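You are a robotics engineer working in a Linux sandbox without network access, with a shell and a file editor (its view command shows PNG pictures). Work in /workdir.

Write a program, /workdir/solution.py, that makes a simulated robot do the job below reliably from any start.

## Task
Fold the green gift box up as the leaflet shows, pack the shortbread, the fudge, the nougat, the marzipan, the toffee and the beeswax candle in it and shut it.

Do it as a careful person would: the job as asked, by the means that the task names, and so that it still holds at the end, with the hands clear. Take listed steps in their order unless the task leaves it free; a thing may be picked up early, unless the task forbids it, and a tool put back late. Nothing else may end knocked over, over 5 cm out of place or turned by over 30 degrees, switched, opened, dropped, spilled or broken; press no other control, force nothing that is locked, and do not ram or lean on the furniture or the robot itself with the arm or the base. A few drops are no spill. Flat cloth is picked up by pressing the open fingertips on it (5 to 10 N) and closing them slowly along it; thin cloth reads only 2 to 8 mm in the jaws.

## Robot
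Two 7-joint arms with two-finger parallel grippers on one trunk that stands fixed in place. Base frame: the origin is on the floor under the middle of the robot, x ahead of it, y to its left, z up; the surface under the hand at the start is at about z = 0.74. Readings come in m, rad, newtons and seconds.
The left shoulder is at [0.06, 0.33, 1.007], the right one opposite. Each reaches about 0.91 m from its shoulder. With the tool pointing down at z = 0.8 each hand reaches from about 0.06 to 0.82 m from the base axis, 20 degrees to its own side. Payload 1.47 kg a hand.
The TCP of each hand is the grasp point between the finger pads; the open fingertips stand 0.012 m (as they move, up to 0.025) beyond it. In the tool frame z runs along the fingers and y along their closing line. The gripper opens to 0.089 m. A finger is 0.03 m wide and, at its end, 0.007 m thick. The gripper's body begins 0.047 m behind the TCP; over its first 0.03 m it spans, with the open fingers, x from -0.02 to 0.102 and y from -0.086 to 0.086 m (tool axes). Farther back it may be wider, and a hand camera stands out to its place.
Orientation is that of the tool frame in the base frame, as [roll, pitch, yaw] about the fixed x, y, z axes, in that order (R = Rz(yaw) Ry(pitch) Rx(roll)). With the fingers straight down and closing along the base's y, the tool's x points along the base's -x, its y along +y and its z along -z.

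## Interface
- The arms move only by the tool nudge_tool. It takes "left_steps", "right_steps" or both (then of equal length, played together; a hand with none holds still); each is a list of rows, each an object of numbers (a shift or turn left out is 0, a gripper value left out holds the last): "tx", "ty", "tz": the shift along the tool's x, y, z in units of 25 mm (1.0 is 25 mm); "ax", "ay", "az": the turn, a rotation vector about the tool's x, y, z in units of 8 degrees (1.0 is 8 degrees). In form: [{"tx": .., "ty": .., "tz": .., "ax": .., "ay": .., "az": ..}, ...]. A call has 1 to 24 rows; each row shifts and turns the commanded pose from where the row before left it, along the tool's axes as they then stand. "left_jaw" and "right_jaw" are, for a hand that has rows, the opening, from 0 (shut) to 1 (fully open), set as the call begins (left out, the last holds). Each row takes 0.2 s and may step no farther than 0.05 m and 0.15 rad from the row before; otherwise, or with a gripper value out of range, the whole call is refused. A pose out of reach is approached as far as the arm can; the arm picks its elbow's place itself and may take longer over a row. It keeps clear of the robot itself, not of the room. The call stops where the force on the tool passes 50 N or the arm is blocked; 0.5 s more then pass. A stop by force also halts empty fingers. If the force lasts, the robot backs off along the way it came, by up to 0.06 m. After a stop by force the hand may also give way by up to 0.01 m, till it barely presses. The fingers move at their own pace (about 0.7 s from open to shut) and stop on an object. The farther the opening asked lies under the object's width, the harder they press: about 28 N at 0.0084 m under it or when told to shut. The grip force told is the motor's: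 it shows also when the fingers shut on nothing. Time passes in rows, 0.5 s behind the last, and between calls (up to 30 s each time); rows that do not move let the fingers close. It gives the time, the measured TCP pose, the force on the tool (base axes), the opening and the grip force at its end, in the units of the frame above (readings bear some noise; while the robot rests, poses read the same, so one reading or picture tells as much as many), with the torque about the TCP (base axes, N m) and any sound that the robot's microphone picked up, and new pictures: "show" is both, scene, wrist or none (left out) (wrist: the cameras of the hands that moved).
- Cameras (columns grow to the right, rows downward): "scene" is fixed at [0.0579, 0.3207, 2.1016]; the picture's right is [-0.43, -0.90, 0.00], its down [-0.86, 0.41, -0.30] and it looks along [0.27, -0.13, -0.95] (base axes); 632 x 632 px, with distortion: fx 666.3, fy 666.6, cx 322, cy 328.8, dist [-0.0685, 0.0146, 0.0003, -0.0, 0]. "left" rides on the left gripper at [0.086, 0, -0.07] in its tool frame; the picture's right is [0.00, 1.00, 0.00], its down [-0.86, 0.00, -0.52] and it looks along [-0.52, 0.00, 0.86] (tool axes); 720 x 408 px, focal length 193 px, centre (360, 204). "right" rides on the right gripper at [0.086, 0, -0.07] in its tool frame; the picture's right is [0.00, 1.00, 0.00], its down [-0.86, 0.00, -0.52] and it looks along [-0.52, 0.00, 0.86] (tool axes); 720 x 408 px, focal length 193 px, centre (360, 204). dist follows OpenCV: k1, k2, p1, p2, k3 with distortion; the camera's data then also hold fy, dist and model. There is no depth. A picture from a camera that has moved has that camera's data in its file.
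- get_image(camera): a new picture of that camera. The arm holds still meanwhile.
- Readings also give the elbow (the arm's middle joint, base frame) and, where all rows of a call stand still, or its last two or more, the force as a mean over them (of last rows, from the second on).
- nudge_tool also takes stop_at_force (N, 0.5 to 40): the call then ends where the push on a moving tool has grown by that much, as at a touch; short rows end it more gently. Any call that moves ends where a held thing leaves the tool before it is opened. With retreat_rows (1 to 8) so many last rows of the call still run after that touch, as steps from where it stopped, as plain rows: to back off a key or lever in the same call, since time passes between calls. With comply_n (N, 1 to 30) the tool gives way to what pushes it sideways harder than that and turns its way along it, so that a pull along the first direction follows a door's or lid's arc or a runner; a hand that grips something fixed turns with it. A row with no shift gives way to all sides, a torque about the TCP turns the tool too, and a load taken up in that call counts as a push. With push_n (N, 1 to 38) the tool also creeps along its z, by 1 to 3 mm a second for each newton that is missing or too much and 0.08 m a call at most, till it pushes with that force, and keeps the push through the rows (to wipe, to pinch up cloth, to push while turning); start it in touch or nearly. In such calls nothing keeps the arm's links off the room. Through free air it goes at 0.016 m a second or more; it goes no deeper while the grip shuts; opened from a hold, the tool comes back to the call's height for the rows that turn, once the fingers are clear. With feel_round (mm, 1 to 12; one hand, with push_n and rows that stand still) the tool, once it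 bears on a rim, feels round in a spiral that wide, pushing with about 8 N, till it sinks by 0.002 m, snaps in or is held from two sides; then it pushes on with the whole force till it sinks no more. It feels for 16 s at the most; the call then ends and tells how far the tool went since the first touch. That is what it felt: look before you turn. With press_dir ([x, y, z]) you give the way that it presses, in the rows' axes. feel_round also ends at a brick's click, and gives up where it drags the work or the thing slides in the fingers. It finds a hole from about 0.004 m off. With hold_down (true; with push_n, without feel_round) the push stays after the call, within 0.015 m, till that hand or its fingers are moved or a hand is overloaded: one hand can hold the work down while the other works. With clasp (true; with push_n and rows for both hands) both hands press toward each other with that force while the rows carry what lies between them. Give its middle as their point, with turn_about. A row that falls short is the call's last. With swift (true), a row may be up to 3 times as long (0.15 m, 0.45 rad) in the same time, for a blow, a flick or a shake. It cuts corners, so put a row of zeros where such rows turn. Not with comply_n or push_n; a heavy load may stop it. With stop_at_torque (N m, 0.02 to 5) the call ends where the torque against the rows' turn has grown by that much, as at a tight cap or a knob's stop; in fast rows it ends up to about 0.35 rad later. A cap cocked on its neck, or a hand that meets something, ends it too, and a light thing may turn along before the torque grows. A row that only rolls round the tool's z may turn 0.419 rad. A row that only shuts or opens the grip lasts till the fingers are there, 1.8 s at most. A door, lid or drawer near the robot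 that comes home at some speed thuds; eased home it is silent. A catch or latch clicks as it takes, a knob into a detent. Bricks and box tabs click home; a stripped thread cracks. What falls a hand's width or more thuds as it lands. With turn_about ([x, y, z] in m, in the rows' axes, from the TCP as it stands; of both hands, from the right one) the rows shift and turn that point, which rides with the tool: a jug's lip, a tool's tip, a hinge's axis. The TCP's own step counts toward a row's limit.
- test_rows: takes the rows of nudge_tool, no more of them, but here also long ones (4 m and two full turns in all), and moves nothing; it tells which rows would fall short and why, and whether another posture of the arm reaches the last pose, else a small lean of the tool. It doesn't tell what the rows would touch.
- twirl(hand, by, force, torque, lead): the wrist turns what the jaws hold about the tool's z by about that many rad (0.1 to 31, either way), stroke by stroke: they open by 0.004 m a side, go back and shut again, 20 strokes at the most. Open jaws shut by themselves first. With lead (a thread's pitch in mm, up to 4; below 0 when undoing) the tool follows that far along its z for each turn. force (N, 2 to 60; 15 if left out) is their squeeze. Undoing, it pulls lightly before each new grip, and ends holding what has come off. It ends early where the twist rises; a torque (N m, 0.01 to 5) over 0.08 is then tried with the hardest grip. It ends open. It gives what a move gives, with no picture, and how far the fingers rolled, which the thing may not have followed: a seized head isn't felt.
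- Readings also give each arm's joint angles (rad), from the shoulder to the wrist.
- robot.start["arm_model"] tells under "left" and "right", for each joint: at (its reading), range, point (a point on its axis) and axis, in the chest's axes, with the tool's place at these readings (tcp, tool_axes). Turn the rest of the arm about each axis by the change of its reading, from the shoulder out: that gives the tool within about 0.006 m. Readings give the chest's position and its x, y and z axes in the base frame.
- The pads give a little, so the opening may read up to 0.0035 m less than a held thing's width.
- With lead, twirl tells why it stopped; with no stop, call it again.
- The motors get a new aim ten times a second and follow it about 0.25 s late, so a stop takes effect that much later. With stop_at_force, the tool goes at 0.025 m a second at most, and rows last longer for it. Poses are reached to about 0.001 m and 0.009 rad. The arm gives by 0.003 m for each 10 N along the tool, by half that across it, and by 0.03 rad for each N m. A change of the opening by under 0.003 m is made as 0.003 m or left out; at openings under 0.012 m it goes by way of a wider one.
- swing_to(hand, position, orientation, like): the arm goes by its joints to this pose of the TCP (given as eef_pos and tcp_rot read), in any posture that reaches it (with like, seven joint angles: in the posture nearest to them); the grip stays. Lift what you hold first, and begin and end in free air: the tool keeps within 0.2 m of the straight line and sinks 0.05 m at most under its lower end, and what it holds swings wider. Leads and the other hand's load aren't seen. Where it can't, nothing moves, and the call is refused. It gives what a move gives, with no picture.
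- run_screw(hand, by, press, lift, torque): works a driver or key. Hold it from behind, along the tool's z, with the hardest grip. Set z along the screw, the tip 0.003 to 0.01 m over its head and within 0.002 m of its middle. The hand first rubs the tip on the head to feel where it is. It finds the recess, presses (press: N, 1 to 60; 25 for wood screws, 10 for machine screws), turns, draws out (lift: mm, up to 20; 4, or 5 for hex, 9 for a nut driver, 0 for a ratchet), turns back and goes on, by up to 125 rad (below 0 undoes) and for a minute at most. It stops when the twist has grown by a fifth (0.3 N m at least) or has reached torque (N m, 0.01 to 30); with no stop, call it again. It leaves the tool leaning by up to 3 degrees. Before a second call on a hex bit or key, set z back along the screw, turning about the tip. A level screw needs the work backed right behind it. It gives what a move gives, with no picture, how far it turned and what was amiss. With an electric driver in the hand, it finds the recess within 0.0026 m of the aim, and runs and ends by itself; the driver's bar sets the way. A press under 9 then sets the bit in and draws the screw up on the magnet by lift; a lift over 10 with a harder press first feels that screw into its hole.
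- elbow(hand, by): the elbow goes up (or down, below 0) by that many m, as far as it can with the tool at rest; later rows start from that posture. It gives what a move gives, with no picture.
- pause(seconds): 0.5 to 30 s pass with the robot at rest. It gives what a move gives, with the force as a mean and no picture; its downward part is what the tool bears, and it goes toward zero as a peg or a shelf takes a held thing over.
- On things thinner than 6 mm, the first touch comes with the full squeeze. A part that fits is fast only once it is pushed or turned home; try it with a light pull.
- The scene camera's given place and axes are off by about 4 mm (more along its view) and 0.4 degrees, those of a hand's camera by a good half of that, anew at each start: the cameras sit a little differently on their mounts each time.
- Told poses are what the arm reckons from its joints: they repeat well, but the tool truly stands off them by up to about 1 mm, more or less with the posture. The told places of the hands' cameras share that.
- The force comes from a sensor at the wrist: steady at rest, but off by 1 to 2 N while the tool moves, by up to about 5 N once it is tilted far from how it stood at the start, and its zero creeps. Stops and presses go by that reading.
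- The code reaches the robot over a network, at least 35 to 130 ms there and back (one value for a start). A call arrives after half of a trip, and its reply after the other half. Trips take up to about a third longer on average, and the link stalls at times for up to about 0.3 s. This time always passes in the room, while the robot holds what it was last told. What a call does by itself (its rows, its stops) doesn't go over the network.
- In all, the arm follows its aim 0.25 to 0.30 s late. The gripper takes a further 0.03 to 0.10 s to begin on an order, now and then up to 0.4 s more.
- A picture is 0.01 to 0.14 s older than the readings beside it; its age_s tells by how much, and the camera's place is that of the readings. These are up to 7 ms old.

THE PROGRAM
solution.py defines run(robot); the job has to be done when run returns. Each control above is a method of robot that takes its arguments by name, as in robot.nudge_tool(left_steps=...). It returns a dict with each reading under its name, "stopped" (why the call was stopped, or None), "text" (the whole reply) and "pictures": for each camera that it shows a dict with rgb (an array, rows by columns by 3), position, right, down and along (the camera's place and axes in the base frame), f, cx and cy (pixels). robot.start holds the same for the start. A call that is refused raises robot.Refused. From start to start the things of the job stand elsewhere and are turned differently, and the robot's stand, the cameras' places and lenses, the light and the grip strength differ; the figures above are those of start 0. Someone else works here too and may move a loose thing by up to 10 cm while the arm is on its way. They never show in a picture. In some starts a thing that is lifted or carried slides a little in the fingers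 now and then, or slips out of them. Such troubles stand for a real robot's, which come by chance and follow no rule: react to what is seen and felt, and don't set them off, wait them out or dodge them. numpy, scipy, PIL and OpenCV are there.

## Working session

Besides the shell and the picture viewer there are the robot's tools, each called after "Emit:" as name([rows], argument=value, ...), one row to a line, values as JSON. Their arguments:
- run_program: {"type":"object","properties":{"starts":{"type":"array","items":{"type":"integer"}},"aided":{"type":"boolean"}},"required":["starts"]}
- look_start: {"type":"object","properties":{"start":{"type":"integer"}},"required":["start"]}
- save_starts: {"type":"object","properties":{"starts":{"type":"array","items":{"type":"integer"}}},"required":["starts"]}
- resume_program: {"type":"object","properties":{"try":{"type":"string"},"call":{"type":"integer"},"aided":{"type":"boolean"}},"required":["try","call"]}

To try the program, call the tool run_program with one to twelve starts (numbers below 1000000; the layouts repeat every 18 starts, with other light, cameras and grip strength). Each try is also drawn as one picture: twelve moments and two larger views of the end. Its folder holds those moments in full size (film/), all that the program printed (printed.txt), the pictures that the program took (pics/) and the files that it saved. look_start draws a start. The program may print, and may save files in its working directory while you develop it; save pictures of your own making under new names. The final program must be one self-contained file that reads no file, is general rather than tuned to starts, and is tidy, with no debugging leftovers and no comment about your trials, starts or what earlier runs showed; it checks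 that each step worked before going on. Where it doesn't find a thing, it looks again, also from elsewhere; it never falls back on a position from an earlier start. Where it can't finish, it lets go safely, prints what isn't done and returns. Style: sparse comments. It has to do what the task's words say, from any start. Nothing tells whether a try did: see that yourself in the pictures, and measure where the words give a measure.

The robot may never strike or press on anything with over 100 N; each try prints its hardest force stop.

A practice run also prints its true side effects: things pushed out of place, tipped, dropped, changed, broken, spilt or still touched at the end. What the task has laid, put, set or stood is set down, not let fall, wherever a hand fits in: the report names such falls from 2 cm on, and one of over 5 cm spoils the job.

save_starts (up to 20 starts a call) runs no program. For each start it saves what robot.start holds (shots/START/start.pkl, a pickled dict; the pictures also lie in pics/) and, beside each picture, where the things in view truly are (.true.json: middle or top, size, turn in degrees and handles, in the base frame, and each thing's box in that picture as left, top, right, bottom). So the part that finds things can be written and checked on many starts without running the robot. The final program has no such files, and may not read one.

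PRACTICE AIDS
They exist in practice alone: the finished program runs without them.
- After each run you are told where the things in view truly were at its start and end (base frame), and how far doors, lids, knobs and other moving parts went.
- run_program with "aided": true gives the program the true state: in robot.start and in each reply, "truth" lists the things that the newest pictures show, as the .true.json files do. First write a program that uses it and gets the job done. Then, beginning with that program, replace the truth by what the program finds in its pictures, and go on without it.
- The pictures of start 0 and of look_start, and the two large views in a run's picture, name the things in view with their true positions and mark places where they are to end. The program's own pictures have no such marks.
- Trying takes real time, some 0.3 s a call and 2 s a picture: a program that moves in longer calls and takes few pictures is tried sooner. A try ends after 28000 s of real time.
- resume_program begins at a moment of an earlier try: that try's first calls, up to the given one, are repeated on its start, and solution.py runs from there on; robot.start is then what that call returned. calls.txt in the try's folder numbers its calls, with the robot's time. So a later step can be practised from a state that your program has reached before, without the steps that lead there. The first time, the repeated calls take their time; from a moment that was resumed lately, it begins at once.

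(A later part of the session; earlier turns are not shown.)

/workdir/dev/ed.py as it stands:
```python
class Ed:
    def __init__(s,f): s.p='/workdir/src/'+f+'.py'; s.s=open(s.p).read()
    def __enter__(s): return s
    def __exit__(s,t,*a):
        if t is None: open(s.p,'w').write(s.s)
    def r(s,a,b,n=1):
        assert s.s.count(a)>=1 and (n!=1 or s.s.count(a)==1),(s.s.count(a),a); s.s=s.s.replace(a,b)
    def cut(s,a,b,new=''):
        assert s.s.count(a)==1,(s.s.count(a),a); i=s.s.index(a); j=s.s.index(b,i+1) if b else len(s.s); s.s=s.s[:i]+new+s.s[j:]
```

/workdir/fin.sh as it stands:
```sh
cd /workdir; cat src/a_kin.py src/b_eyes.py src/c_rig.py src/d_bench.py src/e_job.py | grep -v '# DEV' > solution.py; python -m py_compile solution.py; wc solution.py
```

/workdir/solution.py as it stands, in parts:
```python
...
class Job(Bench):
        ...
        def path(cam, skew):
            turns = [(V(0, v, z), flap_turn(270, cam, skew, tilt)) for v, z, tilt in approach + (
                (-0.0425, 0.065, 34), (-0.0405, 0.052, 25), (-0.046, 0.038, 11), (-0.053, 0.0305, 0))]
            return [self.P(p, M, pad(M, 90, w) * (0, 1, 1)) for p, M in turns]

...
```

```bash
cd /workdir && grep -v "arrange\|straighten\|spot2" runs/087_start330/log.txt | cut -c1-110 | uniq | head -110
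```

```text
resumed 320 476.9
STEP packing the shortbread ('shortbread',)
#330 spot1 shortbread 0.86 local [ -35.9 -270.6    0. ] 30.0
#332 spot1 shortbread 0.84 local [ -35.9 -270.6    0. ] 30.0
#334 grip 0.036 0.0361 19.5 t=511.9 r p=[ -36.1 -271.1    2.6] F=[-0.2 -0.1  0.3]  
FAULT carry
RETRY test fault
#342 see ('back wall',) t=528.9 agree=[74. 12.] d=[-1.5  1.9  0.1] fw=90 wt=88 iw=92 bw=40 tuck=42 ns=90 nfe=9
#351 spot1 shortbread 0.88 local [ -33.7 -272.9    0. ] 30.0
#353 spot1 shortbread 0.87 local [ -33.5 -271.9    0. ] 30.0
#355 grip 0.036 0.0361 17.3 t=560.1 r p=[ -33.7 -271.9    1.2] F=[ 0.1 -0.1 -0.3]  
#359 see () t=564.5 agree=[104.  13.] d=[ 1.3 -1.2  0. ] fw=90 wt=88 iw=92 bw=40 tuck=38 ns=90 nfe=90 nbe=89 n
#361 set 0.0361 16.8 t=569.4 r p=[-51.6  28.    4.4] F=[0.  0.2 0.4]  
#364 spot1 shortbread 0.79 local [-52.  28.   3.] 98.0
STEP packing the fudge ('fudge',)
#371 spot1 fudge 0.83 local [ -63.8 -129.     0. ] 130.0
#373 spot1 fudge 0.80 local [ -63.8 -129.     0. ] 132.0
#375 grip 0.03 0.0288 16.5 t=595.5 r p=[ -63.6 -129.2    1.4] F=[ 0.1 -0.2 -0.2]  
FAULT look
#379 see () t=599.1 agree=[110.  35.] d=[-0.1 -1.1  0.2] fw=90 wt=88 iw=92 bw=40 tuck=37 ns=90 nfe=90 nbe=89 n
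#382 see ['base', 'front wall', 'wall top', 'inner wall', 'back wall', 'lid', 'tuck', 'near side', 'near front
#385 set 0.0288 16.9 t=613.0 r p=[ 2.1 33.   4.5] F=[0.3 0.3 0.4]  
#388 spot1 fudge 0.86 local [ 1.  33.1  3. ] 96.0
STEP packing the nougat ('nougat',)
FAULT seek
RETRY test: not found
#392 see ('back wall',) t=620.7 agree=[263.  12.] d=[-0.5 -0.6 -0.2] fw=88 wt=88 iw=92 bw=38 tuck=52 ns=92 nfe
FAULT seek
RETRY test: not found
#396 see ('back wall',) t=625.0 agree=[276.  11.] d=[0.2 0.2 0.1] fw=88 wt=88 iw=92 bw=38 tuck=52 ns=92 nfe=90
berth [0.45  0.132 6.858] [ 0.    -0.015  0.   ]
FAULT seek
RETRY test: not found
#400 see ('back wall',) t=629.8 agree=[291.  12.] d=[-0.1  0.6 -0. ] fw=88 wt=88 iw=92 bw=39 tuck=51 ns=92 nfe
FAULT seek
RETRY test: not found
#404 see ('back wall',) t=634.0 agree=[280.  13.] d=[ 0.  -0.5  0. ] fw=88 wt=88 iw=92 bw=39 tuck=51 ns=92 nfe
FAULT seek
RETRY test: not found
#408 see ('back wall',) t=638.1 agree=[271.  15.] d=[ 0.1  0.6 -0.1] fw=88 wt=88 iw=92 bw=39 tuck=51 ns=92 nfe
berth [0.45  0.133 6.778] [ 0.    -0.015  0.   ]
FAULT seek
RETRY test: not found
#412 see ('back wall',) t=642.6 agree=[232.  14.] d=[ 0.   0.2 -0.1] fw=88 wt=88 iw=92 bw=39 tuck=51 ns=92 nfe
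FAULT seek
RETRY test: not found
#416 see ('back wall',) t=646.9 agree=[225.  15.] d=[ 0.3 -0.4 -0. ] fw=88 wt=88 iw=92 bw=39 tuck=52 ns=92 nfe
FAULT seek
RETRY test: not found
STEP packing the marzipan ('marzipan',)
#427 spot1 marzipan 0.71 local [-177.2 -205.7    0. ] 100.0
#429 spot1 marzipan 0.66 local [-177.1 -204.7    0. ] 100.0
#431 grip 0.028 0.0297 27.1 t=680.7 r p=[-178.4 -194.5    7.1] F=[ 0.2 -0.3  0.3]  
#435 see () t=684.4 agree=[167.  23.] d=[0.2 0.3 0.2] fw=88 wt=88 iw=92 bw=39 tuck=53 ns=92 nfe=90 nbe=89 nwg=
#437 set 0.0297 26.9 t=689.2 r p=[  2.  -19.5  10.3] F=[-0.1 -0.1  1.2]  
#440 spot1 marzipan 0.79 local [  2.1 -28.9   3. ] 96.0
STEP packing the toffee ('toffee',)
#447 spot1 toffee 0.88 local [  49.  -270.8    0. ] 0
#449 spot1 toffee 0.87 local [  49.  -270.8    0. ] 0
#451 grip 0.043 0.0425 18.7 t=715.8 r p=[  44.9 -267.1    5.3] F=[ 0.1 -0.1  0.6]  
#455 see () t=719.8 agree=[163.  17.] d=[-0.9  1.5 -0.3] fw=88 wt=88 iw=92 bw=39 tuck=54 ns=92 nfe=90 nbe=89 n
#457 set 0.0425 18.8 t=724.6 r p=[-51.5 -27.3   8.2] F=[0.2 0.3 0.7]  
#460 spot1 toffee 0.51 local [-51.7 -33.9   3. ] 0
STEP packing the beeswax candle ('beeswax candle',)
#467 spot1 candle 0.87 local [-105.8 -209.2    0. ] 0
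#469 spot1 candle 0.83 local [-105.8 -209.2    0. ] 0
#471 grip 0.038 0.0372 18.6 t=748.5 r p=[-106.1 -209.5    2.1] F=[-0.1  0.2  0.2]  
#475 see () t=753.3 agree=[168.  24.] d=[ 0.4 -1.3  0.1] fw=88 wt=88 iw=92 bw=39 tuck=55 ns=92 nfe=90 nbe=89 n
#477 set 0.0372 18.4 t=757.9 r p=[ 52.2 -31.7   5.2] F=[-0.2  0.6  0.6]  
#480 spot1 candle 0.89 local [ 52.4 -32.9   3. ] 0
#482 spot1 shortbread 0.85 local [-52.9  29.1   3. ] 96.0
#482 spot1 fudge 0.77 local [ 0.8 31.1  3. ] 98.0
#482 spot1 nougat 0.01 local [29.2 46.8  3. ] 0.0
#482 spot1 marzipan 0.74 local [  0.8 -31.8   3. ] 96.0
#482 spot1 toffee 0.74 local [-53.5 -31.6   3. ] 0
#482 spot1 candle 0.85 local [ 53.3 -34.    3. ] 0
STEP packing the nougat ('nougat',)
#490 spot1 nougat 0.82 local [  21.9 -156.6    0. ] 66.0
#492 spot1 nougat 0.85 local [  21.9 -156.6    0. ] 66.0
#494 grip 0.026 0.0253 17.1 t=792.7 r p=[  21.5 -157.1    6.1] F=[-0.2  0.3 -0.2]  
#498 see () t=796.2 agree=[205.  24.] d=[-0.1  0.1  0.1] fw=88 wt=88 iw=92 bw=39 tuck=56 ns=92 nfe=90 nbe=89 n
#500 set 0.0253 16.8 t=801.2 r p=[49.5 27.   9.1] F=[0.4 0.3 0.8]  
#503 spot1 nougat 0.83 local [49.3 29.3  3. ] 98.0
resync [-2.7 -0.8 -1.1] [-0.     0.002  0.005]
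#506 spot1 shortbread 0.85 local [-52.9  29.1   3. ] 98.0
#506 spot1 fudge 0.75 local [ 1.8 31.   3. ] 98.0
#506 spot1 nougat 0.88 local [50.1 28.2  3. ] 98.0
#506 spot1 marzipan 0.73 local [ -0.2 -31.6   3. ] 96.0
#506 spot1 toffee 0.75 local [-53.5 -31.6   3. ] 0
#506 spot1 candle 0.84 local [ 52.3 -33.9   3. ] 0
STEP shutting the lid ()
#510 see () t=814.5 agree=[133.  36.] d=[-0.1 -0.9  0.1] fw=88 wt=88 iw=92 bw=38 tuck=55 ns=92 nfe=90 nbe=89 n
#512 hold t=817.5 r p=[ -0.2 -97.6  38.3] F=[-0.2 -0.5  7.1]  
#514 see () t=817.5 agree=[116.  19.] d=[0.4 0.  0.1] fw=88 wt=88 iw=92 bw=38 tuck=55 ns=92 nfe=90 nbe=89 nwg=
#517 pushed t=826.6 l p=[-0.2 43.4 65.7] F=[0.2 0.2 1.7]  
#518 cradle t=828.0 l p=[ 0.4 36.3 51.9] F=[0.8 0.  1.3]  
#519 outside t=831.4 r p=[   0.5 -119.2   84. ] F=[ 0.4 -0.5  0.2]  
#520 tucked t=834.6 r p=[ -0.  -77.6  54.5] F=[ 0.4 -2.9  0.2]  
#521 down t=836.2 l p=[ 1.4 36.7 36.8] F=[-0.4  1.7  4.2]  
#523 home t=842.6 r p=[  0.2 -59.5  52.8] F=[-2.5 -2.8  7.4]  
#528 see ('back wall', 'lid', 'tuck') t=850.4 agree=[205.   6.] d=[0.8 0.7 0.2] fw=88 wt=88 iw=92 bw=88 lid=91
resync [ 2.1 -1.3  0.9] [ 0.001 -0.001  0.003]
DONE
```

```bash
cd /workdir && sh fin.sh && python /tmp/unused.py; wc -l solution.py; grep -n "DEV\|note(\|open(\|pickle\|truth\|\.rep(\|spotted\|\.seen(" solution.py; grep -n "#" solution.py; grep -n "print(" solution.py; awk 'length>150' solution.py | wc -l; awk '{ if (length>m) m=length } END {print m}' solution.py; sed -n 1,30p solution.py; tail -25 solution.py; rm -f hist.pkl log.txt; cp -r src /tmp/src_088; cp solution.py /tmp/solution_088.py
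```

```text
 1649 11760 88050 solution.py
unused def run
[(219, 142), (505, 144), (931, 149), (1047, 148), (1063, 144), (1093, 141), (1180, 144), (1266, 144), (1350, 152), (1436, 143), (1440, 143), (1446, 148), (1531, 148), (1575, 145), (1576, 146), (1586, 143)]
['            times = sum(old.hand == way.hand and np.trace(old.keys[0][1].T @ way.keys[0][1]) > 2.98 for old in self.spoilt)']
1649 solution.py
171:# The least brightness, then rows of saturation, lowest hue and highest hue.
381:            # The gripper's white housing fills the bottom middle of its camera's picture.
617:            # Card that lay between the fingers counts as a held thing, and a jolt may trip the hand that holds the box down.
780:# To slide the box: where a wall is pinched, the azimuth along that wall, and the x, y and yaw that suit both arms best.
879:        # The leaflet behind the blank leans well back; what stands beside it may be nearly upright.
1015:        # An arm that gives by much more than this counts as blocked.
1106:# A point of the crease, the azimuth in which the flap lies from it, its length, and how far it is folded over.
1107:# The tuck is creased only lightly: its spring is what keeps the lid shut.
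1183:        # The fingertip has to brush the table, but not to catch on it where the flap ends at the table's edge.
1255:        # A back ear that springs back much beyond square digs into the back wall as that rises.
1317:        # The crease yields slowly; till it has, the fingertip gives way instead.
1349:        # The fingertips' edge lies across the whole top; a corner of them has to bear on its inner half.
1500:                # A thing that is hemmed in is taken with the very tips of the fingers, which are thinner.
1551:        # An early touch may be that of a finger on a wall.
1647:        print(f'Not done: {job.doing} and all that follows ({why}).')
1
152
from collections import namedtuple
from contextlib import suppress
from itertools import product

import cv2
import numpy as np
from scipy.spatial.transform import Rotation as Rot

L, R = 'left', 'right'
OTHER = {L: R, R: L}
D = np.radians
WMAX = 0.0888
GIVE = np.array([0.62, 0.84, 1.3, 1.25, 1.5, 2.3, 0.8]) * 1e-3


def V(*a):
    return np.array(a, float)


def unit(v):
    return v / np.linalg.norm(v)


def rotvec(v):
    return cv2.Rodrigues(np.asarray(v, float))[0]


def logrot(M):
    return Rot.from_matrix(M).as_rotvec()

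            self.look_down(R, self.centre + self.axes @ V(0, 0.06, 0), 0.17)
            views = self.pictures([R])
            missing = [name for name in THINGS if not self.spot(name, views, self.slot(name), 0.018)]
            if not missing:
                return
        raise Failed('not seen in the box: ' + ', '.join(missing))

    def withdraw(self, *hands):
        self.let_go()
        for h in hands:
            self.bring(h, [self.g.park(h)])


def run(robot):
    job = Job(robot)
    try:
        job.survey()
        job.fold()
        job.fill()
        job.until('shutting the lid', job.shut)
        job.withdraw(L, R)
    except (Failed, robot.Refused) as why:
        print(f'Not done: {job.doing} and all that follows ({why}).')
        with suppress(Failed, robot.Refused):
            job.back_off()
```

```bash
cd /workdir && python - <<'E'
import sys; sys.path.insert(0,'dev')
from ed import Ed
with Ed('e_job') as e:
    e.r("""-0.0715 if cam else -0.0738) for to, lean, cam""","""-0.0715 if cam else -0.0738)
                 for to, lean, cam""")
E
sh fin.sh; rm -rf /tmp/src_088; cp -r src /tmp/src_088; cp solution.py /tmp/solution_088.py; md5sum solution.py
```

```text
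 1650 11760 88067 solution.py
701410a228d9fbf9fa1aa7b7baa7a36a  solution.py
```

Emit:
run_program(starts=[336,337,338,339,340,341,342,343,344,345,346,347])

```text
start 336: the program ran to its end; ended at 771 s after 474 calls; force stops 0; side effects: none; picture: runs/088_start336/film.png
truly, at the start (base frame, m): green gift box middle [0.497, 0.208, 0.741], turned -12.0 degrees; shortbread middle [0.459, -0.217, 0.75], turned -113.0 degrees; green gift box inside top [0.498, 0.209, 0.743], turned -12.0 degrees; fudge middle [0.636, -0.121, 0.75], turned -25.0 degrees; nougat middle [0.522, -0.073, 0.75], turned 42.0 degrees; marzipan middle [0.622, -0.041, 0.749], turned 75.0 degrees; toffee middle [0.447, -0.083, 0.749], turned -173.0 degrees; beeswax candle middle [0.578, -0.196, 0.75], turned 88.0 degrees; green gift box left side middle [0.379, 0.232, 0.741], turned to -0.0 degrees (shut 90.0, open 0.0); green gift box left front ear middle [0.358, 0.132, 0.741], turned to -0.0 degrees (shut 90.0, open 0.0); green gift box front wall middle [0.477, 0.109, 0.741], turned to -0.0 degrees (shut 90.0, open 0.0); green gift box wall top middle [0.471, 0.082, 0.741], turned to -0.0 degrees (shut 90.0, open 0.0); green gift box inner wall middle [0.466, 0.056, 0.741], turned to -0.0 degrees (shut 90.0, open 0.0); green gift box left back ear middle [0.4, 0.33, 0.741], turned to 0.0 degrees (shut 90.0, open 0.0); green gift box back wall middle [0.518, 0.306, 0.741], turned to -0.0 degrees (shut 90.0, open 0.0); orange charging lead middle [0.499, -0.336, 0.742]
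truly, at the end (base frame, m): orange charging lead middle [0.499, -0.336, 0.742]; red charging lead middle [0.508, -0.436, 0.742]; green gift box wall top middle [0.477, -0.005, 0.79], turned to 87.3 degrees (shut 90.0, open 0.0); orange flat plug middle [0.595, -0.304, 0.745], turned -85.0 degrees; green gift box front wall middle [0.477, -0.008, 0.766], turned to 89.4 degrees (shut 90.0, open 0.0); green gift box inner wall middle [0.476, -0.001, 0.766], turned to 91.9 degrees (shut 90.0, open 0.0); orange round plug middle [0.6, -0.35, 0.746], turned -85.0 degrees; green gift box lid flap middle [0.476, 0.003, 0.771], turned to 87.3 degrees (shut 90.0, open 0.0); red flat plug middle [0.604, -0.404, 0.745], turned -85.0 degrees; green gift box left side middle [0.373, 0.059, 0.766], turned to 89.2 degrees (shut 90.0, open 0.0); green gift box left lid wing middle [0.379, 0.063, 0.772], turned to 93.5 degrees (shut 90.0, open 0.0); green gift box right front ear middle [0.544, 0.001, 0.766], turned to 89.6 degrees (shut 90.0, open 0.0); green gift box lid middle [0.469, 0.075, 0.79], turned to 92.2 degrees (shut 90.0, open 0.0); red round plug middle [0.609, -0.449, 0.746], turned -85.0 degrees; yellow flat plug middle [0.614, -0.503, 0.745], turned -85.0 degrees; green gift box right lid wing middle [0.56, 0.081, 0.772], turned to 92.8 degrees (shut 90.0, open 0.0)
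truly, parts that move: green gift box left side turns from 90 (shut) to 0 (open) degrees: -0 at the start, -0 to 158.5 on the way, 89.2 at the end; green gift box left front ear turns from 90 (shut) to 0 (open) degrees: -0 at the start, -70.7 to 157.5 on the way, 89.6 at the end; green gift box front wall turns from 90 (shut) to 0 (open) degrees: -0 at the start, -0 to 91.6 on the way, 89.4 at the end; green gift box wall top turns from 90 (shut) to 0 (open) degrees: -0 at the start, -0 to 88.1 on the way, 87.3 at the end; green gift box inner wall turns from 90 (shut) to 0 (open) degrees: -0 at the start, -0 to 126.4 on the way, 91.9 at the end; green gift box left back ear turns from 90 (shut) to 0 (open) degrees: 0 at the start, -70.7 to 172 on the way, 89.4 at the end; green gift box back wall turns from 90 (shut) to 0 (open) degrees: -0 at the start, -0.1 to 90.5 on the way, 87.3 at the end; green gift box left lid wing turns from 90 (shut) to 0 (open) degrees: 0 at the start, 0 to 168 on the way, 93.5 at the end

start 337: the program ran to its end; ended at 797 s after 482 calls; force stops 1, the hardest at 50 N; side effects: none; picture: runs/088_start337/film.png
truly, at the start (base frame, m): green gift box middle [0.426, 0.218, 0.741], turned 33.0 degrees; shortbread middle [0.474, -0.091, 0.75], turned -49.0 degrees; green gift box inside top [0.425, 0.219, 0.743], turned 33.0 degrees; fudge middle [0.443, -0.168, 0.75], turned -14.0 degrees; nougat middle [0.389, -0.022, 0.75], turned -4.0 degrees; marzipan middle [0.366, -0.129, 0.749], turned -66.0 degrees; toffee middle [0.516, -0.004, 0.749], turned 85.0 degrees; beeswax candle middle [0.554, -0.142, 0.75], turned 58.0 degrees; orange round plug middle [0.521, -0.326, 0.746], turned -85.0 degrees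; orange flat plug middle [0.517, -0.28, 0.745], turned -85.0 degrees; red flat plug middle [0.525, -0.38, 0.745], turned -85.0 degrees; red round plug middle [0.529, -0.425, 0.746], turned -85.0 degrees; brushroll leaflet middle [0.739, -0.099, 0.873], turned 95.0 degrees; orange charging lead middle [0.42, -0.311, 0.742]; yellow flat plug middle [0.533, -0.479, 0.745], turned -85.0 degrees; red charging lead middle [0.428, -0.411, 0.742]
truly, at the end (base frame, m): green gift box middle [0.452, 0.103, 0.741], turned 11.0 degrees; green gift box inside top [0.452, 0.104, 0.743], turned 11.0 degrees; orange charging lead middle [0.42, -0.311, 0.742]; orange flat plug middle [0.517, -0.28, 0.745], turned -85.0 degrees; red charging lead middle [0.428, -0.411, 0.742]; orange round plug middle [0.521, -0.326, 0.746], turned -85.0 degrees; red flat plug middle [0.525, -0.38, 0.745], turned -85.0 degrees; red round plug middle [0.529, -0.425, 0.746], turned -85.0 degrees; green gift box wall top middle [0.467, 0.031, 0.79], turned to 87.3 degrees (shut 90.0, open 0.0); green gift box front wall middle [0.467, 0.027, 0.766], turned to 89.4 degrees (shut 90.0, open 0.0); yellow flat plug middle [0.533, -0.479, 0.745], turned -85.0 degrees; green gift box inner wall middle [0.466, 0.034, 0.766], turned to 91.8 degrees (shut 90.0, open 0.0); green gift box lid flap middle [0.465, 0.039, 0.771], turned to 87.3 degrees (shut 90.0, open 0.0); green gift box left side middle [0.357, 0.083, 0.766], turned to 89.2 degrees (shut 90.0, open 0.0); green gift box left lid wing middle [0.362, 0.088, 0.772], turned to 91.3 degrees (shut 90.0, open 0.0); green gift box right front ear middle [0.533, 0.044, 0.766], turned to 89.6 degrees (shut 90.0, open 0.0)
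truly, parts that move: green gift box back wall turns from 90 (shut) to 0 (open) degrees: -0 at the start, -0.1 to 90.5 on the way, 87.3 at the end; green gift box left side turns from 90 (shut) to 0 (open) degrees: -0 at the start, -0 to 156.8 on the way, 89.2 at the end; green gift box front wall turns from 90 (shut) to 0 (open) degrees: -0 at the start, -0 to 90.6 on the way, 89.4 at the end; green gift box right back ear turns from 90 (shut) to 0 (open) degrees: 0 at the start, -69.3 to 172 on the way, 89.4 at the end; green gift box right side turns from 90 (shut) to 0 (open) degrees: 0 at the start, 0 to 158.1 on the way, 89.2 at the end; green gift box right lid wing turns from 90 (shut) to 0 (open) degrees: 0 at the start, 0 to 166.6 on the way, 93.7 at the end; green gift box lid turns from 90 (shut) to 0 (open) degrees: -0 at the start, -0 to 92.2 on the way, 92.2 at the end; green gift box left lid wing turns from 90 (shut) to 0 (open) degrees: 0 at the start, 0 to 164.3 on the way, 91.3 at the end

start 338: the program ran to its end; ended at 803 s after 477 calls; force stops 1, the hardest at 50 N; side effects: none; picture: runs/088_start338/film.png
truly, at the start (base frame, m): green gift box middle [0.477, 0.208, 0.741], turned -7.0 degrees; shortbread middle [0.353, -0.007, 0.75], turned -55.0 degrees; green gift box inside top [0.477, 0.21, 0.743], turned -7.0 degrees; fudge middle [0.455, -0.045, 0.75], turned -44.0 degrees; nougat middle [0.361, -0.09, 0.75], turned -2.0 degrees; marzipan middle [0.393, -0.211, 0.749], turned 175.0 degrees; toffee middle [0.495, -0.186, 0.749], turned -158.0 degrees; beeswax candle middle [0.574, -0.012, 0.75], turned -28.0 degrees; green gift box back wall middle [0.49, 0.308, 0.741], turned to -0.0 degrees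 (shut 90.0, open 0.0); orange flat plug middle [0.492, -0.277, 0.745], turned -91.0 degrees; orange charging lead middle [0.392, -0.298, 0.742]; green gift box left side middle [0.357, 0.223, 0.741], turned to -0.0 degrees (shut 90.0, open 0.0); green gift box left back ear middle [0.37, 0.323, 0.741], turned to 0.0 degrees (shut 90.0, open 0.0); green gift box right side middle [0.597, 0.193, 0.741], turned to 0.0 degrees (shut 90.0, open 0.0); green gift box front wall middle [0.464, 0.108, 0.741], turned to -0.0 degrees (shut 90.0, open 0.0); orange round plug middle [0.491, -0.323, 0.746], turned -91.0 degrees
truly, at the end (base frame, m): green gift box middle [0.468, 0.097, 0.741], turned 11.0 degrees; orange charging lead middle [0.392, -0.298, 0.742]; orange flat plug middle [0.492, -0.277, 0.745], turned -91.0 degrees; orange round plug middle [0.491, -0.323, 0.746], turned -91.0 degrees; red charging lead middle [0.391, -0.398, 0.742]; red flat plug middle [0.49, -0.377, 0.745], turned -91.0 degrees; red round plug middle [0.489, -0.423, 0.746], turned -91.0 degrees; yellow flat plug middle [0.488, -0.477, 0.745], turned -91.0 degrees; green gift box wall top middle [0.482, 0.025, 0.79], turned to 86.9 degrees (shut 90.0, open 0.0); green gift box front wall middle [0.483, 0.022, 0.766], turned to 89.4 degrees (shut 90.0, open 0.0); green gift box inner wall middle [0.482, 0.029, 0.766], turned to 92.3 degrees (shut 90.0, open 0.0); green gift box lid flap middle [0.481, 0.033, 0.771], turned to 87.5 degrees (shut 90.0, open 0.0); green gift box left side middle [0.373, 0.079, 0.766], turned to 89.1 degrees (shut 90.0, open 0.0); green gift box left lid wing middle [0.378, 0.084, 0.772], turned to 93.6 degrees (shut 90.0, open 0.0); green gift box right front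 ear middle [0.549, 0.038, 0.766], turned to 89.6 degrees (shut 90.0, open 0.0); green gift box lid middle [0.467, 0.104, 0.79], turned to 92.0 degrees (shut 90.0, open 0.0)
truly, parts that move: green gift box back wall turns from 90 (shut) to 0 (open) degrees: -0 at the start, -0.2 to 90.5 on the way, 87.3 at the end; green gift box left side turns from 90 (shut) to 0 (open) degrees: -0 at the start, -0 to 159.2 on the way, 89.1 at the end; green gift box left back ear turns from 90 (shut) to 0 (open) degrees: 0 at the start, -72.9 to 172 on the way, 89.4 at the end; green gift box right side turns from 90 (shut) to 0 (open) degrees: 0 at the start, 0 to 157.9 on the way, 89.1 at the end; green gift box front wall turns from 90 (shut) to 0 (open) degrees: -0 at the start, -0 to 90.8 on the way, 89.4 at the end; green gift box right back ear turns from 90 (shut) to 0 (open) degrees: 0 at the start, -68.5 to 172 on the way, 89.4 at the end; green gift box lid turns from 90 (shut) to 0 (open) degrees: 0 at the start, -0.2 to 92.1 on the way, 92 at the end; green gift box left lid wing turns from 90 (shut) to 0 (open) degrees: 0 at the start, 0 to 168 on the way, 93.6 at the end

start 339: the program ran to its end; ended at 774 s after 459 calls; force stops 0; side effects: none; picture: runs/088_start339/film.png
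truly, at the start (base frame, m): green gift box middle [0.452, 0.079, 0.741], turned -24.0 degrees; shortbread middle [0.416, -0.241, 0.75], turned 169.0 degrees; green gift box inside top [0.452, 0.081, 0.743], turned -24.0 degrees; fudge middle [0.328, -0.165, 0.75], turned 46.0 degrees; nougat middle [0.376, -0.299, 0.75], turned 12.0 degrees; marzipan middle [0.474, -0.158, 0.749], turned 22.0 degrees; toffee middle [0.498, -0.289, 0.749], turned -83.0 degrees; beeswax candle middle [0.548, -0.173, 0.75], turned 122.0 degrees; orange flat plug middle [0.448, -0.405, 0.745], turned -94.0 degrees; green gift box front wall middle [0.411, -0.013, 0.741], turned to -0.0 degrees (shut 90.0, open 0.0); orange round plug middle [0.445, -0.451, 0.746], turned -94.0 degrees; green gift box left side middle [0.341, 0.128, 0.741], turned to -0.0 degrees (shut 90.0, open 0.0); orange charging lead middle [0.348, -0.421, 0.742]; green gift box left front ear middle [0.3, 0.034, 0.741], turned to -0.0 degrees (shut 90.0, open 0.0); green gift box wall top middle [0.4, -0.038, 0.741], turned to -0.0 degrees (shut 90.0, open 0.0); green gift box inner wall middle [0.389, -0.062, 0.741], turned to -0.0 degrees (shut 90.0, open 0.0)
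truly, at the end (base frame, m): green gift box middle [0.447, 0.044, 0.741], turned 5.0 degrees; orange charging lead middle [0.348, -0.421, 0.742]; orange flat plug middle [0.448, -0.405, 0.745], turned -94.0 degrees; green gift box wall top middle [0.454, -0.029, 0.79], turned to 87.4 degrees (shut 90.0, open 0.0); orange round plug middle [0.445, -0.451, 0.746], turned -94.0 degrees; green gift box front wall middle [0.454, -0.033, 0.766], turned to 89.4 degrees (shut 90.0, open 0.0); green gift box inner wall middle [0.453, -0.026, 0.766], turned to 91.8 degrees (shut 90.0, open 0.0); green gift box lid flap middle [0.453, -0.021, 0.771], turned to 87.4 degrees (shut 90.0, open 0.0); green gift box right front ear middle [0.521, -0.023, 0.766], turned to 89.6 degrees (shut 90.0, open 0.0); red flat plug middle [0.441, -0.505, 0.745], turned -94.0 degrees; green gift box left side middle [0.35, 0.035, 0.766], turned to 89.1 degrees (shut 90.0, open 0.0); green gift box left lid wing middle [0.356, 0.039, 0.772], turned to 93.5 degrees (shut 90.0, open 0.0); red charging lead middle [0.341, -0.521, 0.742]; green gift box lid middle [0.446, 0.051, 0.79], turned to 92.1 degrees (shut 90.0, open 0.0); brushroll leaflet middle [0.695, -0.261, 0.873], turned 86.0 degrees; red round plug middle [0.438, -0.551, 0.746], turned -94.0 degrees
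truly, parts that move: green gift box front wall turns from 90 (shut) to 0 (open) degrees: -0 at the start, -0 to 90.8 on the way, 89.4 at the end; green gift box left side turns from 90 (shut) to 0 (open) degrees: -0 at the start, -0 to 159.2 on the way, 89.1 at the end; green gift box left front ear turns from 90 (shut) to 0 (open) degrees: -0 at the start, -72.9 to 159 on the way, 89.6 at the end; green gift box wall top turns from 90 (shut) to 0 (open) degrees: -0 at the start, -0 to 88.4 on the way, 87.4 at the end; green gift box inner wall turns from 90 (shut) to 0 (open) degrees: -0 at the start, -0.3 to 128.2 on the way, 91.8 at the end; green gift box left lid wing turns from 90 (shut) to 0 (open) degrees: 0 at the start, 0 to 168.5 on the way, 93.5 at the end; green gift box lid turns from 90 (shut) to 0 (open) degrees: 0 at the start, 0 to 92.1 on the way, 92.1 at the end; green gift box lid flap turns from 90 (shut) to 0 (open) degrees: 0 at the start, 0 to 101.9 on the way, 87.4 at the end

start 340: the program ran to its end; ended at 855 s after 511 calls; force stops 0; side effects: none; picture: runs/088_start340/film.png
truly, at the start (base frame, m): green gift box middle [0.551, 0.208, 0.741], turned 0.0 degrees; shortbread middle [0.464, -0.029, 0.75], turned 80.0 degrees; green gift box inside top [0.551, 0.21, 0.743], turned 0.0 degrees; fudge middle [0.589, -0.153, 0.75], turned 135.0 degrees; nougat middle [0.405, -0.154, 0.75], turned 107.0 degrees; marzipan middle [0.493, -0.173, 0.749], turned 4.0 degrees; toffee middle [0.613, -0.02, 0.749], turned -144.0 degrees; beeswax candle middle [0.538, 0.0, 0.75], turned -54.0 degrees; green gift box left front ear middle [0.432, 0.105, 0.741], turned to -0.0 degrees (shut 90.0, open 0.0);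 green gift box left side middle [0.431, 0.207, 0.741], turned to -0.0 degrees (shut 90.0, open 0.0); green gift box front wall middle [0.552, 0.107, 0.741], turned to -0.0 degrees (shut 90.0, open 0.0); green gift box wall top middle [0.552, 0.08, 0.741], turned to -0.0 degrees (shut 90.0, open 0.0); green gift box inner wall middle [0.552, 0.053, 0.741], turned to 0.0 degrees (shut 90.0, open 0.0); green gift box left back ear middle [0.43, 0.308, 0.741], turned to 0.0 degrees (shut 90.0, open 0.0); green gift box back wall middle [0.551, 0.309, 0.741], turned to 0.0 degrees (shut 90.0, open 0.0); orange charging lead middle [0.413, -0.294, 0.742]
truly, at the end (base frame, m): orange charging lead middle [0.413, -0.294, 0.742]; red charging lead middle [0.403, -0.394, 0.742]; orange flat plug middle [0.513, -0.281, 0.745], turned -96.0 degrees; orange round plug middle [0.509, -0.327, 0.746], turned -96.0 degrees; red flat plug middle [0.504, -0.381, 0.745], turned -96.0 degrees; red round plug middle [0.499, -0.427, 0.746], turned -96.0 degrees; yellow flat plug middle [0.494, -0.48, 0.745], turned -96.0 degrees; green gift box wall top middle [0.523, 0.041, 0.79], turned to 87.1 degrees (shut 90.0, open 0.0); green gift box front wall middle [0.524, 0.038, 0.766], turned to 89.4 degrees (shut 90.0, open 0.0); green gift box inner wall middle [0.523, 0.045, 0.766], turned to 92.1 degrees (shut 90.0, open 0.0); green gift box lid flap middle [0.522, 0.049, 0.771], turned to 87.3 degrees (shut 90.0, open 0.0); green gift box left side middle [0.42, 0.105, 0.766], turned to 89.2 degrees (shut 90.0, open 0.0); green gift box left lid wing middle [0.425, 0.109, 0.772], turned to 92.3 degrees (shut 90.0, open 0.0); green gift box back wall middle [0.508, 0.192, 0.766],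 turned to 87.3 degrees (shut 90.0, open 0.0); green gift box right front ear middle [0.59, 0.048, 0.766], turned to 89.6 degrees (shut 90.0, open 0.0); green gift box lid middle [0.515, 0.122, 0.79], turned to 92.2 degrees (shut 90.0, open 0.0)
truly, parts that move: green gift box left front ear turns from 90 (shut) to 0 (open) degrees: -0 at the start, -70.2 to 158.5 on the way, 89.6 at the end; green gift box left side turns from 90 (shut) to 0 (open) degrees: -0 at the start, -0 to 158.3 on the way, 89.2 at the end; green gift box front wall turns from 90 (shut) to 0 (open) degrees: -0 at the start, -0 to 91.1 on the way, 89.4 at the end; green gift box wall top turns from 90 (shut) to 0 (open) degrees: -0 at the start, -0 to 88.1 on the way, 87.1 at the end; green gift box inner wall turns from 90 (shut) to 0 (open) degrees: 0 at the start, -0.6 to 125.8 on the way, 92.1 at the end; green gift box left back ear turns from 90 (shut) to 0 (open) degrees: 0 at the start, -70.2 to 171 on the way, 89.4 at the end; green gift box back wall turns from 90 (shut) to 0 (open) degrees: 0 at the start, -0.1 to 90.5 on the way, 87.3 at the end; green gift box left lid wing turns from 90 (shut) to 0 (open) degrees: 0 at the start, 0 to 166.1 on the way, 92.3 at the end

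start 341: the program ran to its end; ended at 834 s after 511 calls; force stops 2, the hardest at 50 N; side effects: none; picture: runs/088_start341/film.png
truly, at the start (base frame, m): green gift box middle [0.4, 0.229, 0.741], turned 2.0 degrees; shortbread middle [0.398, -0.234, 0.75], turned 108.0 degrees; green gift box inside top [0.4, 0.23, 0.743], turned 2.0 degrees; fudge middle [0.319, -0.107, 0.75], turned -61.0 degrees; nougat middle [0.514, -0.124, 0.75], turned 62.0 degrees; marzipan middle [0.348, -0.012, 0.749], turned 172.0 degrees; toffee middle [0.322, -0.212, 0.749], turned 161.0 degrees; beeswax candle middle [0.395, -0.095, 0.75], turned 140.0 degrees; green gift box front wall middle [0.404, 0.128, 0.741], turned to -0.0 degrees (shut 90.0, open 0.0); green gift box wall top middle [0.405, 0.101, 0.741], turned to -0.0 degrees (shut 90.0, open 0.0); green gift box inner wall middle [0.406, 0.074, 0.741], turned to -0.0 degrees (shut 90.0, open 0.0); green gift box right front ear middle [0.525, 0.131, 0.741], turned to -0.0 degrees (shut 90.0, open 0.0); green gift box right side middle [0.521, 0.233, 0.741], turned to 0.0 degrees (shut 90.0, open 0.0); green gift box left front ear middle [0.284, 0.122, 0.741], turned to -0.0 degrees (shut 90.0, open 0.0); green gift box left side middle [0.28, 0.224, 0.741], turned to -0.0 degrees (shut 90.0, open 0.0); green gift box back wall middle [0.396, 0.329, 0.741], turned to -0.0 degrees (shut 90.0, open 0.0)
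truly, at the end (base frame, m): orange charging lead middle [0.334, -0.316, 0.742]; orange flat plug middle [0.433, -0.292, 0.745], turned -89.0 degrees; orange round plug middle [0.434, -0.338, 0.746], turned -89.0 degrees; red flat plug middle [0.435, -0.392, 0.745], turned -89.0 degrees; red charging lead middle [0.336, -0.417, 0.742]; red round plug middle [0.436, -0.438, 0.746], turned -89.0 degrees; yellow flat plug middle [0.437, -0.492, 0.745], turned -89.0 degrees; green gift box wall top middle [0.416, 0.031, 0.79], turned to 87.7 degrees (shut 90.0, open 0.0); green gift box front wall middle [0.416, 0.027, 0.766], turned to 89.4 degrees (shut 90.0, open 0.0); green gift box inner wall middle [0.416, 0.035, 0.766], turned to 91.5 degrees (shut 90.0, open 0.0); green gift box lid flap middle [0.415, 0.039, 0.771], turned to 87.2 degrees (shut 90.0, open 0.0); brushroll leaflet middle [0.666, -0.126, 0.873], turned 91.0 degrees; green gift box back wall middle [0.405, 0.182, 0.766], turned to 87.3 degrees (shut 90.0, open 0.0); green gift box left side middle [0.315, 0.097, 0.766], turned to 89.9 degrees (shut 90.0, open 0.0); green gift box left lid wing middle [0.32, 0.102, 0.772], turned to 92.3 degrees (shut 90.0, open 0.0); green gift box lid middle [0.41, 0.111, 0.79], turned to 92.2 degrees (shut 90.0, open 0.0)
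truly, parts that move: green gift box front wall turns from 90 (shut) to 0 (open) degrees: -0 at the start, -0 to 90.8 on the way, 89.4 at the end; green gift box wall top turns from 90 (shut) to 0 (open) degrees: -0 at the start, -0 to 89.3 on the way, 87.7 at the end; green gift box inner wall turns from 90 (shut) to 0 (open) degrees: -0 at the start, -1.2 to 131.7 on the way, 91.5 at the end; green gift box right front ear turns from 90 (shut) to 0 (open) degrees: -0 at the start, -71.1 to 156.8 on the way, 89.6 at the end; green gift box right side turns from 90 (shut) to 0 (open) degrees: 0 at the start, 0 to 158.7 on the way, 89.9 at the end; green gift box left front ear turns from 90 (shut) to 0 (open) degrees: -0 at the start, -71.7 to 157.3 on the way, 89.6 at the end; green gift box left side turns from 90 (shut) to 0 (open) degrees: -0 at the start, -0 to 158.8 on the way, 89.9 at the end; green gift box back wall turns from 90 (shut) to 0 (open) degrees: -0 at the start, -0.1 to 90.5 on the way, 87.3 at the end

start 342: the program ran to its end; ended at 802 s after 483 calls; force stops 0; side effects: none; picture: runs/088_start342/film.png
truly, at the start (base frame, m): green gift box middle [0.46, 0.267, 0.741], turned -1.0 degrees; shortbread middle [0.56, 0.055, 0.75], turned 16.0 degrees; green gift box inside top [0.46, 0.269, 0.743], turned -1.0 degrees; fudge middle [0.412, -0.015, 0.75], turned -56.0 degrees; nougat middle [0.354, 0.07, 0.75], turned 158.0 degrees; marzipan middle [0.368, -0.113, 0.749], turned 147.0 degrees; toffee middle [0.466, -0.151, 0.749], turned -55.0 degrees; beeswax candle middle [0.502, -0.041, 0.75], turned 131.0 degrees; green gift box left side middle [0.34, 0.27, 0.741], turned to -0.0 degrees (shut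 90.0, open 0.0); orange flat plug middle [0.543, -0.219, 0.745], turned -84.0 degrees; orange charging lead middle [0.447, -0.252, 0.742]; green gift box left front ear middle [0.337, 0.167, 0.741], turned to -0.0 degrees (shut 90.0, open 0.0); green gift box front wall middle [0.458, 0.166, 0.741], turned to -0.0 degrees (shut 90.0, open 0.0); green gift box wall top middle [0.457, 0.139, 0.741], turned to -0.0 degrees (shut 90.0, open 0.0); green gift box left back ear middle [0.342, 0.37, 0.741], turned to 0.0 degrees (shut 90.0, open 0.0); green gift box back wall middle [0.462, 0.368, 0.741], turned to -0.0 degrees (shut 90.0, open 0.0)
truly, at the end (base frame, m): orange charging lead middle [0.447, -0.252, 0.742]; red charging lead middle [0.458, -0.352, 0.742]; orange flat plug middle [0.543, -0.219, 0.745], turned -84.0 degrees; orange round plug middle [0.548, -0.265, 0.746], turned -84.0 degrees; red flat plug middle [0.554, -0.318, 0.745], turned -84.0 degrees; red round plug middle [0.559, -0.364, 0.746], turned -84.0 degrees; yellow flat plug middle [0.564, -0.418, 0.745], turned -84.0 degrees; green gift box back wall middle [0.467, 0.236, 0.766], turned to 87.3 degrees (shut 90.0, open 0.0); green gift box right back ear middle [0.536, 0.249, 0.766], turned to 89.4 degrees (shut 90.0, open 0.0); gift box leaflet middle [0.714, 0.408, 0.873], turned -82.0 degrees; green gift box wall top middle [0.503, 0.089, 0.79], turned to 87.4 degrees (shut 90.0, open 0.0); green gift box front wall middle [0.504, 0.086, 0.766], turned to 89.4 degrees (shut 90.0, open 0.0); green gift box lid middle [0.484, 0.168, 0.79], turned to 92.1 degrees (shut 90.0, open 0.0); green gift box inner wall middle [0.502, 0.093, 0.766], turned to 91.7 degrees (shut 90.0, open 0.0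); green gift box lid flap middle [0.501, 0.097, 0.771], turned to 87.4 degrees (shut 90.0, open 0.0); green gift box left lid wing middle [0.395, 0.143, 0.772], turned to 91.0 degrees (shut 90.0, open 0.0)
truly, parts that move: green gift box left side turns from 90 (shut) to 0 (open) degrees: -0 at the start, -0 to 157.9 on the way, 89.2 at the end; green gift box left front ear turns from 90 (shut) to 0 (open) degrees: -0 at the start, -68.8 to 156.4 on the way, 89.6 at the end; green gift box front wall turns from 90 (shut) to 0 (open) degrees: -0 at the start, -0 to 90.8 on the way, 89.4 at the end; green gift box wall top turns from 90 (shut) to 0 (open) degrees: -0 at the start, -0 to 88.5 on the way, 87.4 at the end; green gift box left back ear turns from 90 (shut) to 0 (open) degrees: 0 at the start, -68.8 to 167.2 on the way, 89.4 at the end; green gift box back wall turns from 90 (shut) to 0 (open) degrees: -0 at the start, -0.4 to 90.5 on the way, 87.3 at the end; green gift box right back ear turns from 90 (shut) to 0 (open) degrees: 0 at the start, -68.7 to 172 on the way, 89.4 at the end; green gift box right side turns from 90 (shut) to 0 (open) degrees: 0 at the start, 0 to 157.9 on the way, 89.2 at the end

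start 343: the program ran to its end; ended at 777 s after 469 calls; force stops 0; side effects: none; picture: runs/088_start343/film.png
truly, at the start (base frame, m): green gift box middle [0.505, 0.124, 0.741], turned -3.0 degrees; shortbread middle [0.5, -0.26, 0.75], turned -166.0 degrees; green gift box inside top [0.506, 0.126, 0.743], turned -3.0 degrees; fudge middle [0.384, -0.073, 0.75], turned 151.0 degrees; nougat middle [0.407, -0.262, 0.75], turned 117.0 degrees; marzipan middle [0.466, -0.13, 0.749], turned 106.0 degrees; toffee middle [0.534, -0.118, 0.749], turned 14.0 degrees; beeswax candle middle [0.572, -0.193, 0.75], turned 70.0 degrees; green gift box front wall middle [0.499, 0.024, 0.741], turned to -0.0 degrees (shut 90.0, open 0.0); green gift box wall top middle [0.498, -0.004, 0.741], turned to -0.0 degrees (shut 90.0, open 0.0); green gift box right side middle [0.626, 0.117, 0.741], turned to 0.0 degrees (shut 90.0, open 0.0); green gift box inner wall middle [0.496, -0.03, 0.741], turned to -0.0 degrees (shut 90.0, open 0.0); green gift box right front ear middle [0.62, 0.015, 0.741], turned to -0.0 degrees (shut 90.0, open 0.0); green gift box left side middle [0.385, 0.132, 0.741], turned to 0.0 degrees (shut 90.0, open 0.0); green gift box back wall middle [0.512, 0.225, 0.741], turned to -0.0 degrees (shut 90.0, open 0.0); green gift box left front ear middle [0.379, 0.029, 0.741], turned to -0.0 degrees (shut 90.0, open 0.0)
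truly, at the end (base frame, m): orange charging lead middle [0.437, -0.386, 0.742]; orange flat plug middle [0.535, -0.357, 0.745], turned -86.0 degrees; green gift box wall top middle [0.457, -0.007, 0.79], turned to 87.1 degrees (shut 90.0, open 0.0); orange round plug middle [0.538, -0.403, 0.746], turned -86.0 degrees; green gift box front wall middle [0.458, -0.011, 0.766], turned to 89.4 degrees (shut 90.0, open 0.0); green gift box inner wall middle [0.457, -0.004, 0.766], turned to 92.0 degrees (shut 90.0, open 0.0); red charging lead middle [0.444, -0.486, 0.742]; green gift box lid flap middle [0.457, 0.001, 0.771], turned to 87.4 degrees (shut 90.0, open 0.0); red flat plug middle [0.541, -0.457, 0.745], turned -86.0 degrees; green gift box right front ear middle [0.525, 0.0, 0.766], turned to 89.6 degrees (shut 90.0, open 0.0); green gift box left side middle [0.353, 0.055, 0.766], turned to 89.1 degrees (shut 90.0, open 0.0); green gift box lid middle [0.449, 0.073, 0.79], turned to 92.1 degrees (shut 90.0, open 0.0); red round plug middle [0.544, -0.502, 0.746], turned -86.0 degrees; yellow flat plug middle [0.547, -0.556, 0.745], turned -86.0 degrees; green gift box right lid wing middle [0.539, 0.08, 0.772], turned to 93.1 degrees (shut 90.0, open 0.0); green gift box right side middle [0.546, 0.076, 0.766], turned to 89.1 degrees (shut 90.0, open 0.0)
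truly, parts that move: green gift box front wall turns from 90 (shut) to 0 (open) degrees: -0 at the start, -0 to 90.7 on the way, 89.4 at the end; green gift box wall top turns from 90 (shut) to 0 (open) degrees: -0 at the start, -0 to 88.3 on the way, 87.1 at the end; green gift box right side turns from 90 (shut) to 0 (open) degrees: 0 at the start, 0 to 157.9 on the way, 89.1 at the end; green gift box inner wall turns from 90 (shut) to 0 (open) degrees: -0 at the start, -0.2 to 126 on the way, 92 at the end; green gift box right front ear turns from 90 (shut) to 0 (open) degrees: -0 at the start, -68.7 to 157.6 on the way, 89.6 at the end; green gift box left side turns from 90 (shut) to 0 (open) degrees: 0 at the start, 0 to 159.6 on the way, 89.1 at the end; green gift box back wall turns from 90 (shut) to 0 (open) degrees: -0 at the start, -0.1 to 90.5 on the way, 87.3 at the end; green gift box left front ear turns from 90 (shut) to 0 (open) degrees: -0 at the start, -74.3 to 158.5 on the way, 89.6 at the end

start 344: the program ran to its end; ended at 945 s after 558 calls; force stops 1, the hardest at 50 N; side effects: none; picture: runs/088_start344/film.png
truly, at the start (base frame, m): green gift box middle [0.363, 0.218, 0.741], turned 9.0 degrees; shortbread middle [0.418, -0.008, 0.75], turned -18.0 degrees; green gift box inside top [0.363, 0.22, 0.743], turned 9.0 degrees; fudge middle [0.33, -0.045, 0.75], turned 142.0 degrees; nougat middle [0.365, -0.179, 0.75], turned -70.0 degrees; marzipan middle [0.43, -0.073, 0.749], turned -168.0 degrees; toffee middle [0.435, -0.15, 0.749], turned -155.0 degrees; beeswax candle middle [0.281, -0.147, 0.75], turned 12.0 degrees; orange flat plug middle [0.437, -0.225, 0.745], turned -90.0 degrees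; orange round plug middle [0.438, -0.271, 0.746], turned -90.0 degrees; orange charging lead middle [0.338, -0.249, 0.742]; red flat plug middle [0.438, -0.325, 0.745], turned -90.0 degrees; green gift box right front ear middle [0.499, 0.136, 0.741], turned to -0.0 degrees (shut 90.0, open 0.0); green gift box front wall middle [0.38, 0.119, 0.741], turned to -0.0 degrees (shut 90.0, open 0.0); green gift box wall top middle [0.384, 0.092, 0.741], turned to -0.0 degrees (shut 90.0, open 0.0); green gift box right side middle [0.482, 0.238, 0.741], turned to 0.0 degrees (shut 90.0, open 0.0)
truly, at the end (base frame, m): green gift box middle [0.421, 0.124, 0.741], turned 7.0 degrees; orange charging lead middle [0.338, -0.249, 0.742]; orange round plug middle [0.438, -0.271, 0.746], turned -90.0 degrees; orange flat plug middle [0.437, -0.225, 0.745], turned -90.0 degrees; red charging lead middle [0.339, -0.349, 0.742]; red flat plug middle [0.438, -0.325, 0.745], turned -90.0 degrees; red round plug middle [0.439, -0.371, 0.746], turned -90.0 degrees; yellow flat plug middle [0.439, -0.425, 0.745], turned -90.0 degrees; green gift box wall top middle [0.429, 0.051, 0.79], turned to 88.1 degrees (shut 90.0, open 0.0); green gift box front wall middle [0.429, 0.047, 0.766], turned to 89.4 degrees (shut 90.0, open 0.0); green gift box inner wall middle [0.429, 0.054, 0.766], turned to 91.0 degrees (shut 90.0, open 0.0); green gift box lid flap middle [0.428, 0.059, 0.771], turned to 87.4 degrees (shut 90.0, open 0.0); green gift box back wall middle [0.412, 0.201, 0.766], turned to 87.3 degrees (shut 90.0, open 0.0); green gift box right front ear middle [0.496, 0.059, 0.766], turned to 89.6 degrees (shut 90.0, open 0.0); green gift box right back ear middle [0.481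, 0.205, 0.766], turned to 89.4 degrees (shut 90.0, open 0.0); brushroll leaflet middle [0.672, -0.061, 0.873], turned 90.0 degrees
truly, parts that move: green gift box right front ear turns from 90 (shut) to 0 (open) degrees: -0 at the start, -70.8 to 159.6 on the way, 89.6 at the end; green gift box front wall turns from 90 (shut) to 0 (open) degrees: -0 at the start, -0 to 90.7 on the way, 89.4 at the end; green gift box wall top turns from 90 (shut) to 0 (open) degrees: -0 at the start, -0 to 90.5 on the way, 88.1 at the end; green gift box right side turns from 90 (shut) to 0 (open) degrees: 0 at the start, 0 to 158.6 on the way, 89.2 at the end; green gift box inner wall turns from 90 (shut) to 0 (open) degrees: -0 at the start, -0 to 128.5 on the way, 91 at the end; green gift box right back ear turns from 90 (shut) to 0 (open) degrees: 0 at the start, -70.8 to 172 on the way, 89.4 at the end; green gift box back wall turns from 90 (shut) to 0 (open) degrees: -0 at the start, -0.2 to 90.5 on the way, 87.3 at the end; green gift box right lid wing turns from 90 (shut) to 0 (open) degrees: 0 at the start, 0 to 167.2 on the way, 92.9 at the end

start 345: the program ran to its end; ended at 790 s after 471 calls; force stops 0; side effects: none; picture: runs/088_start345/film.png
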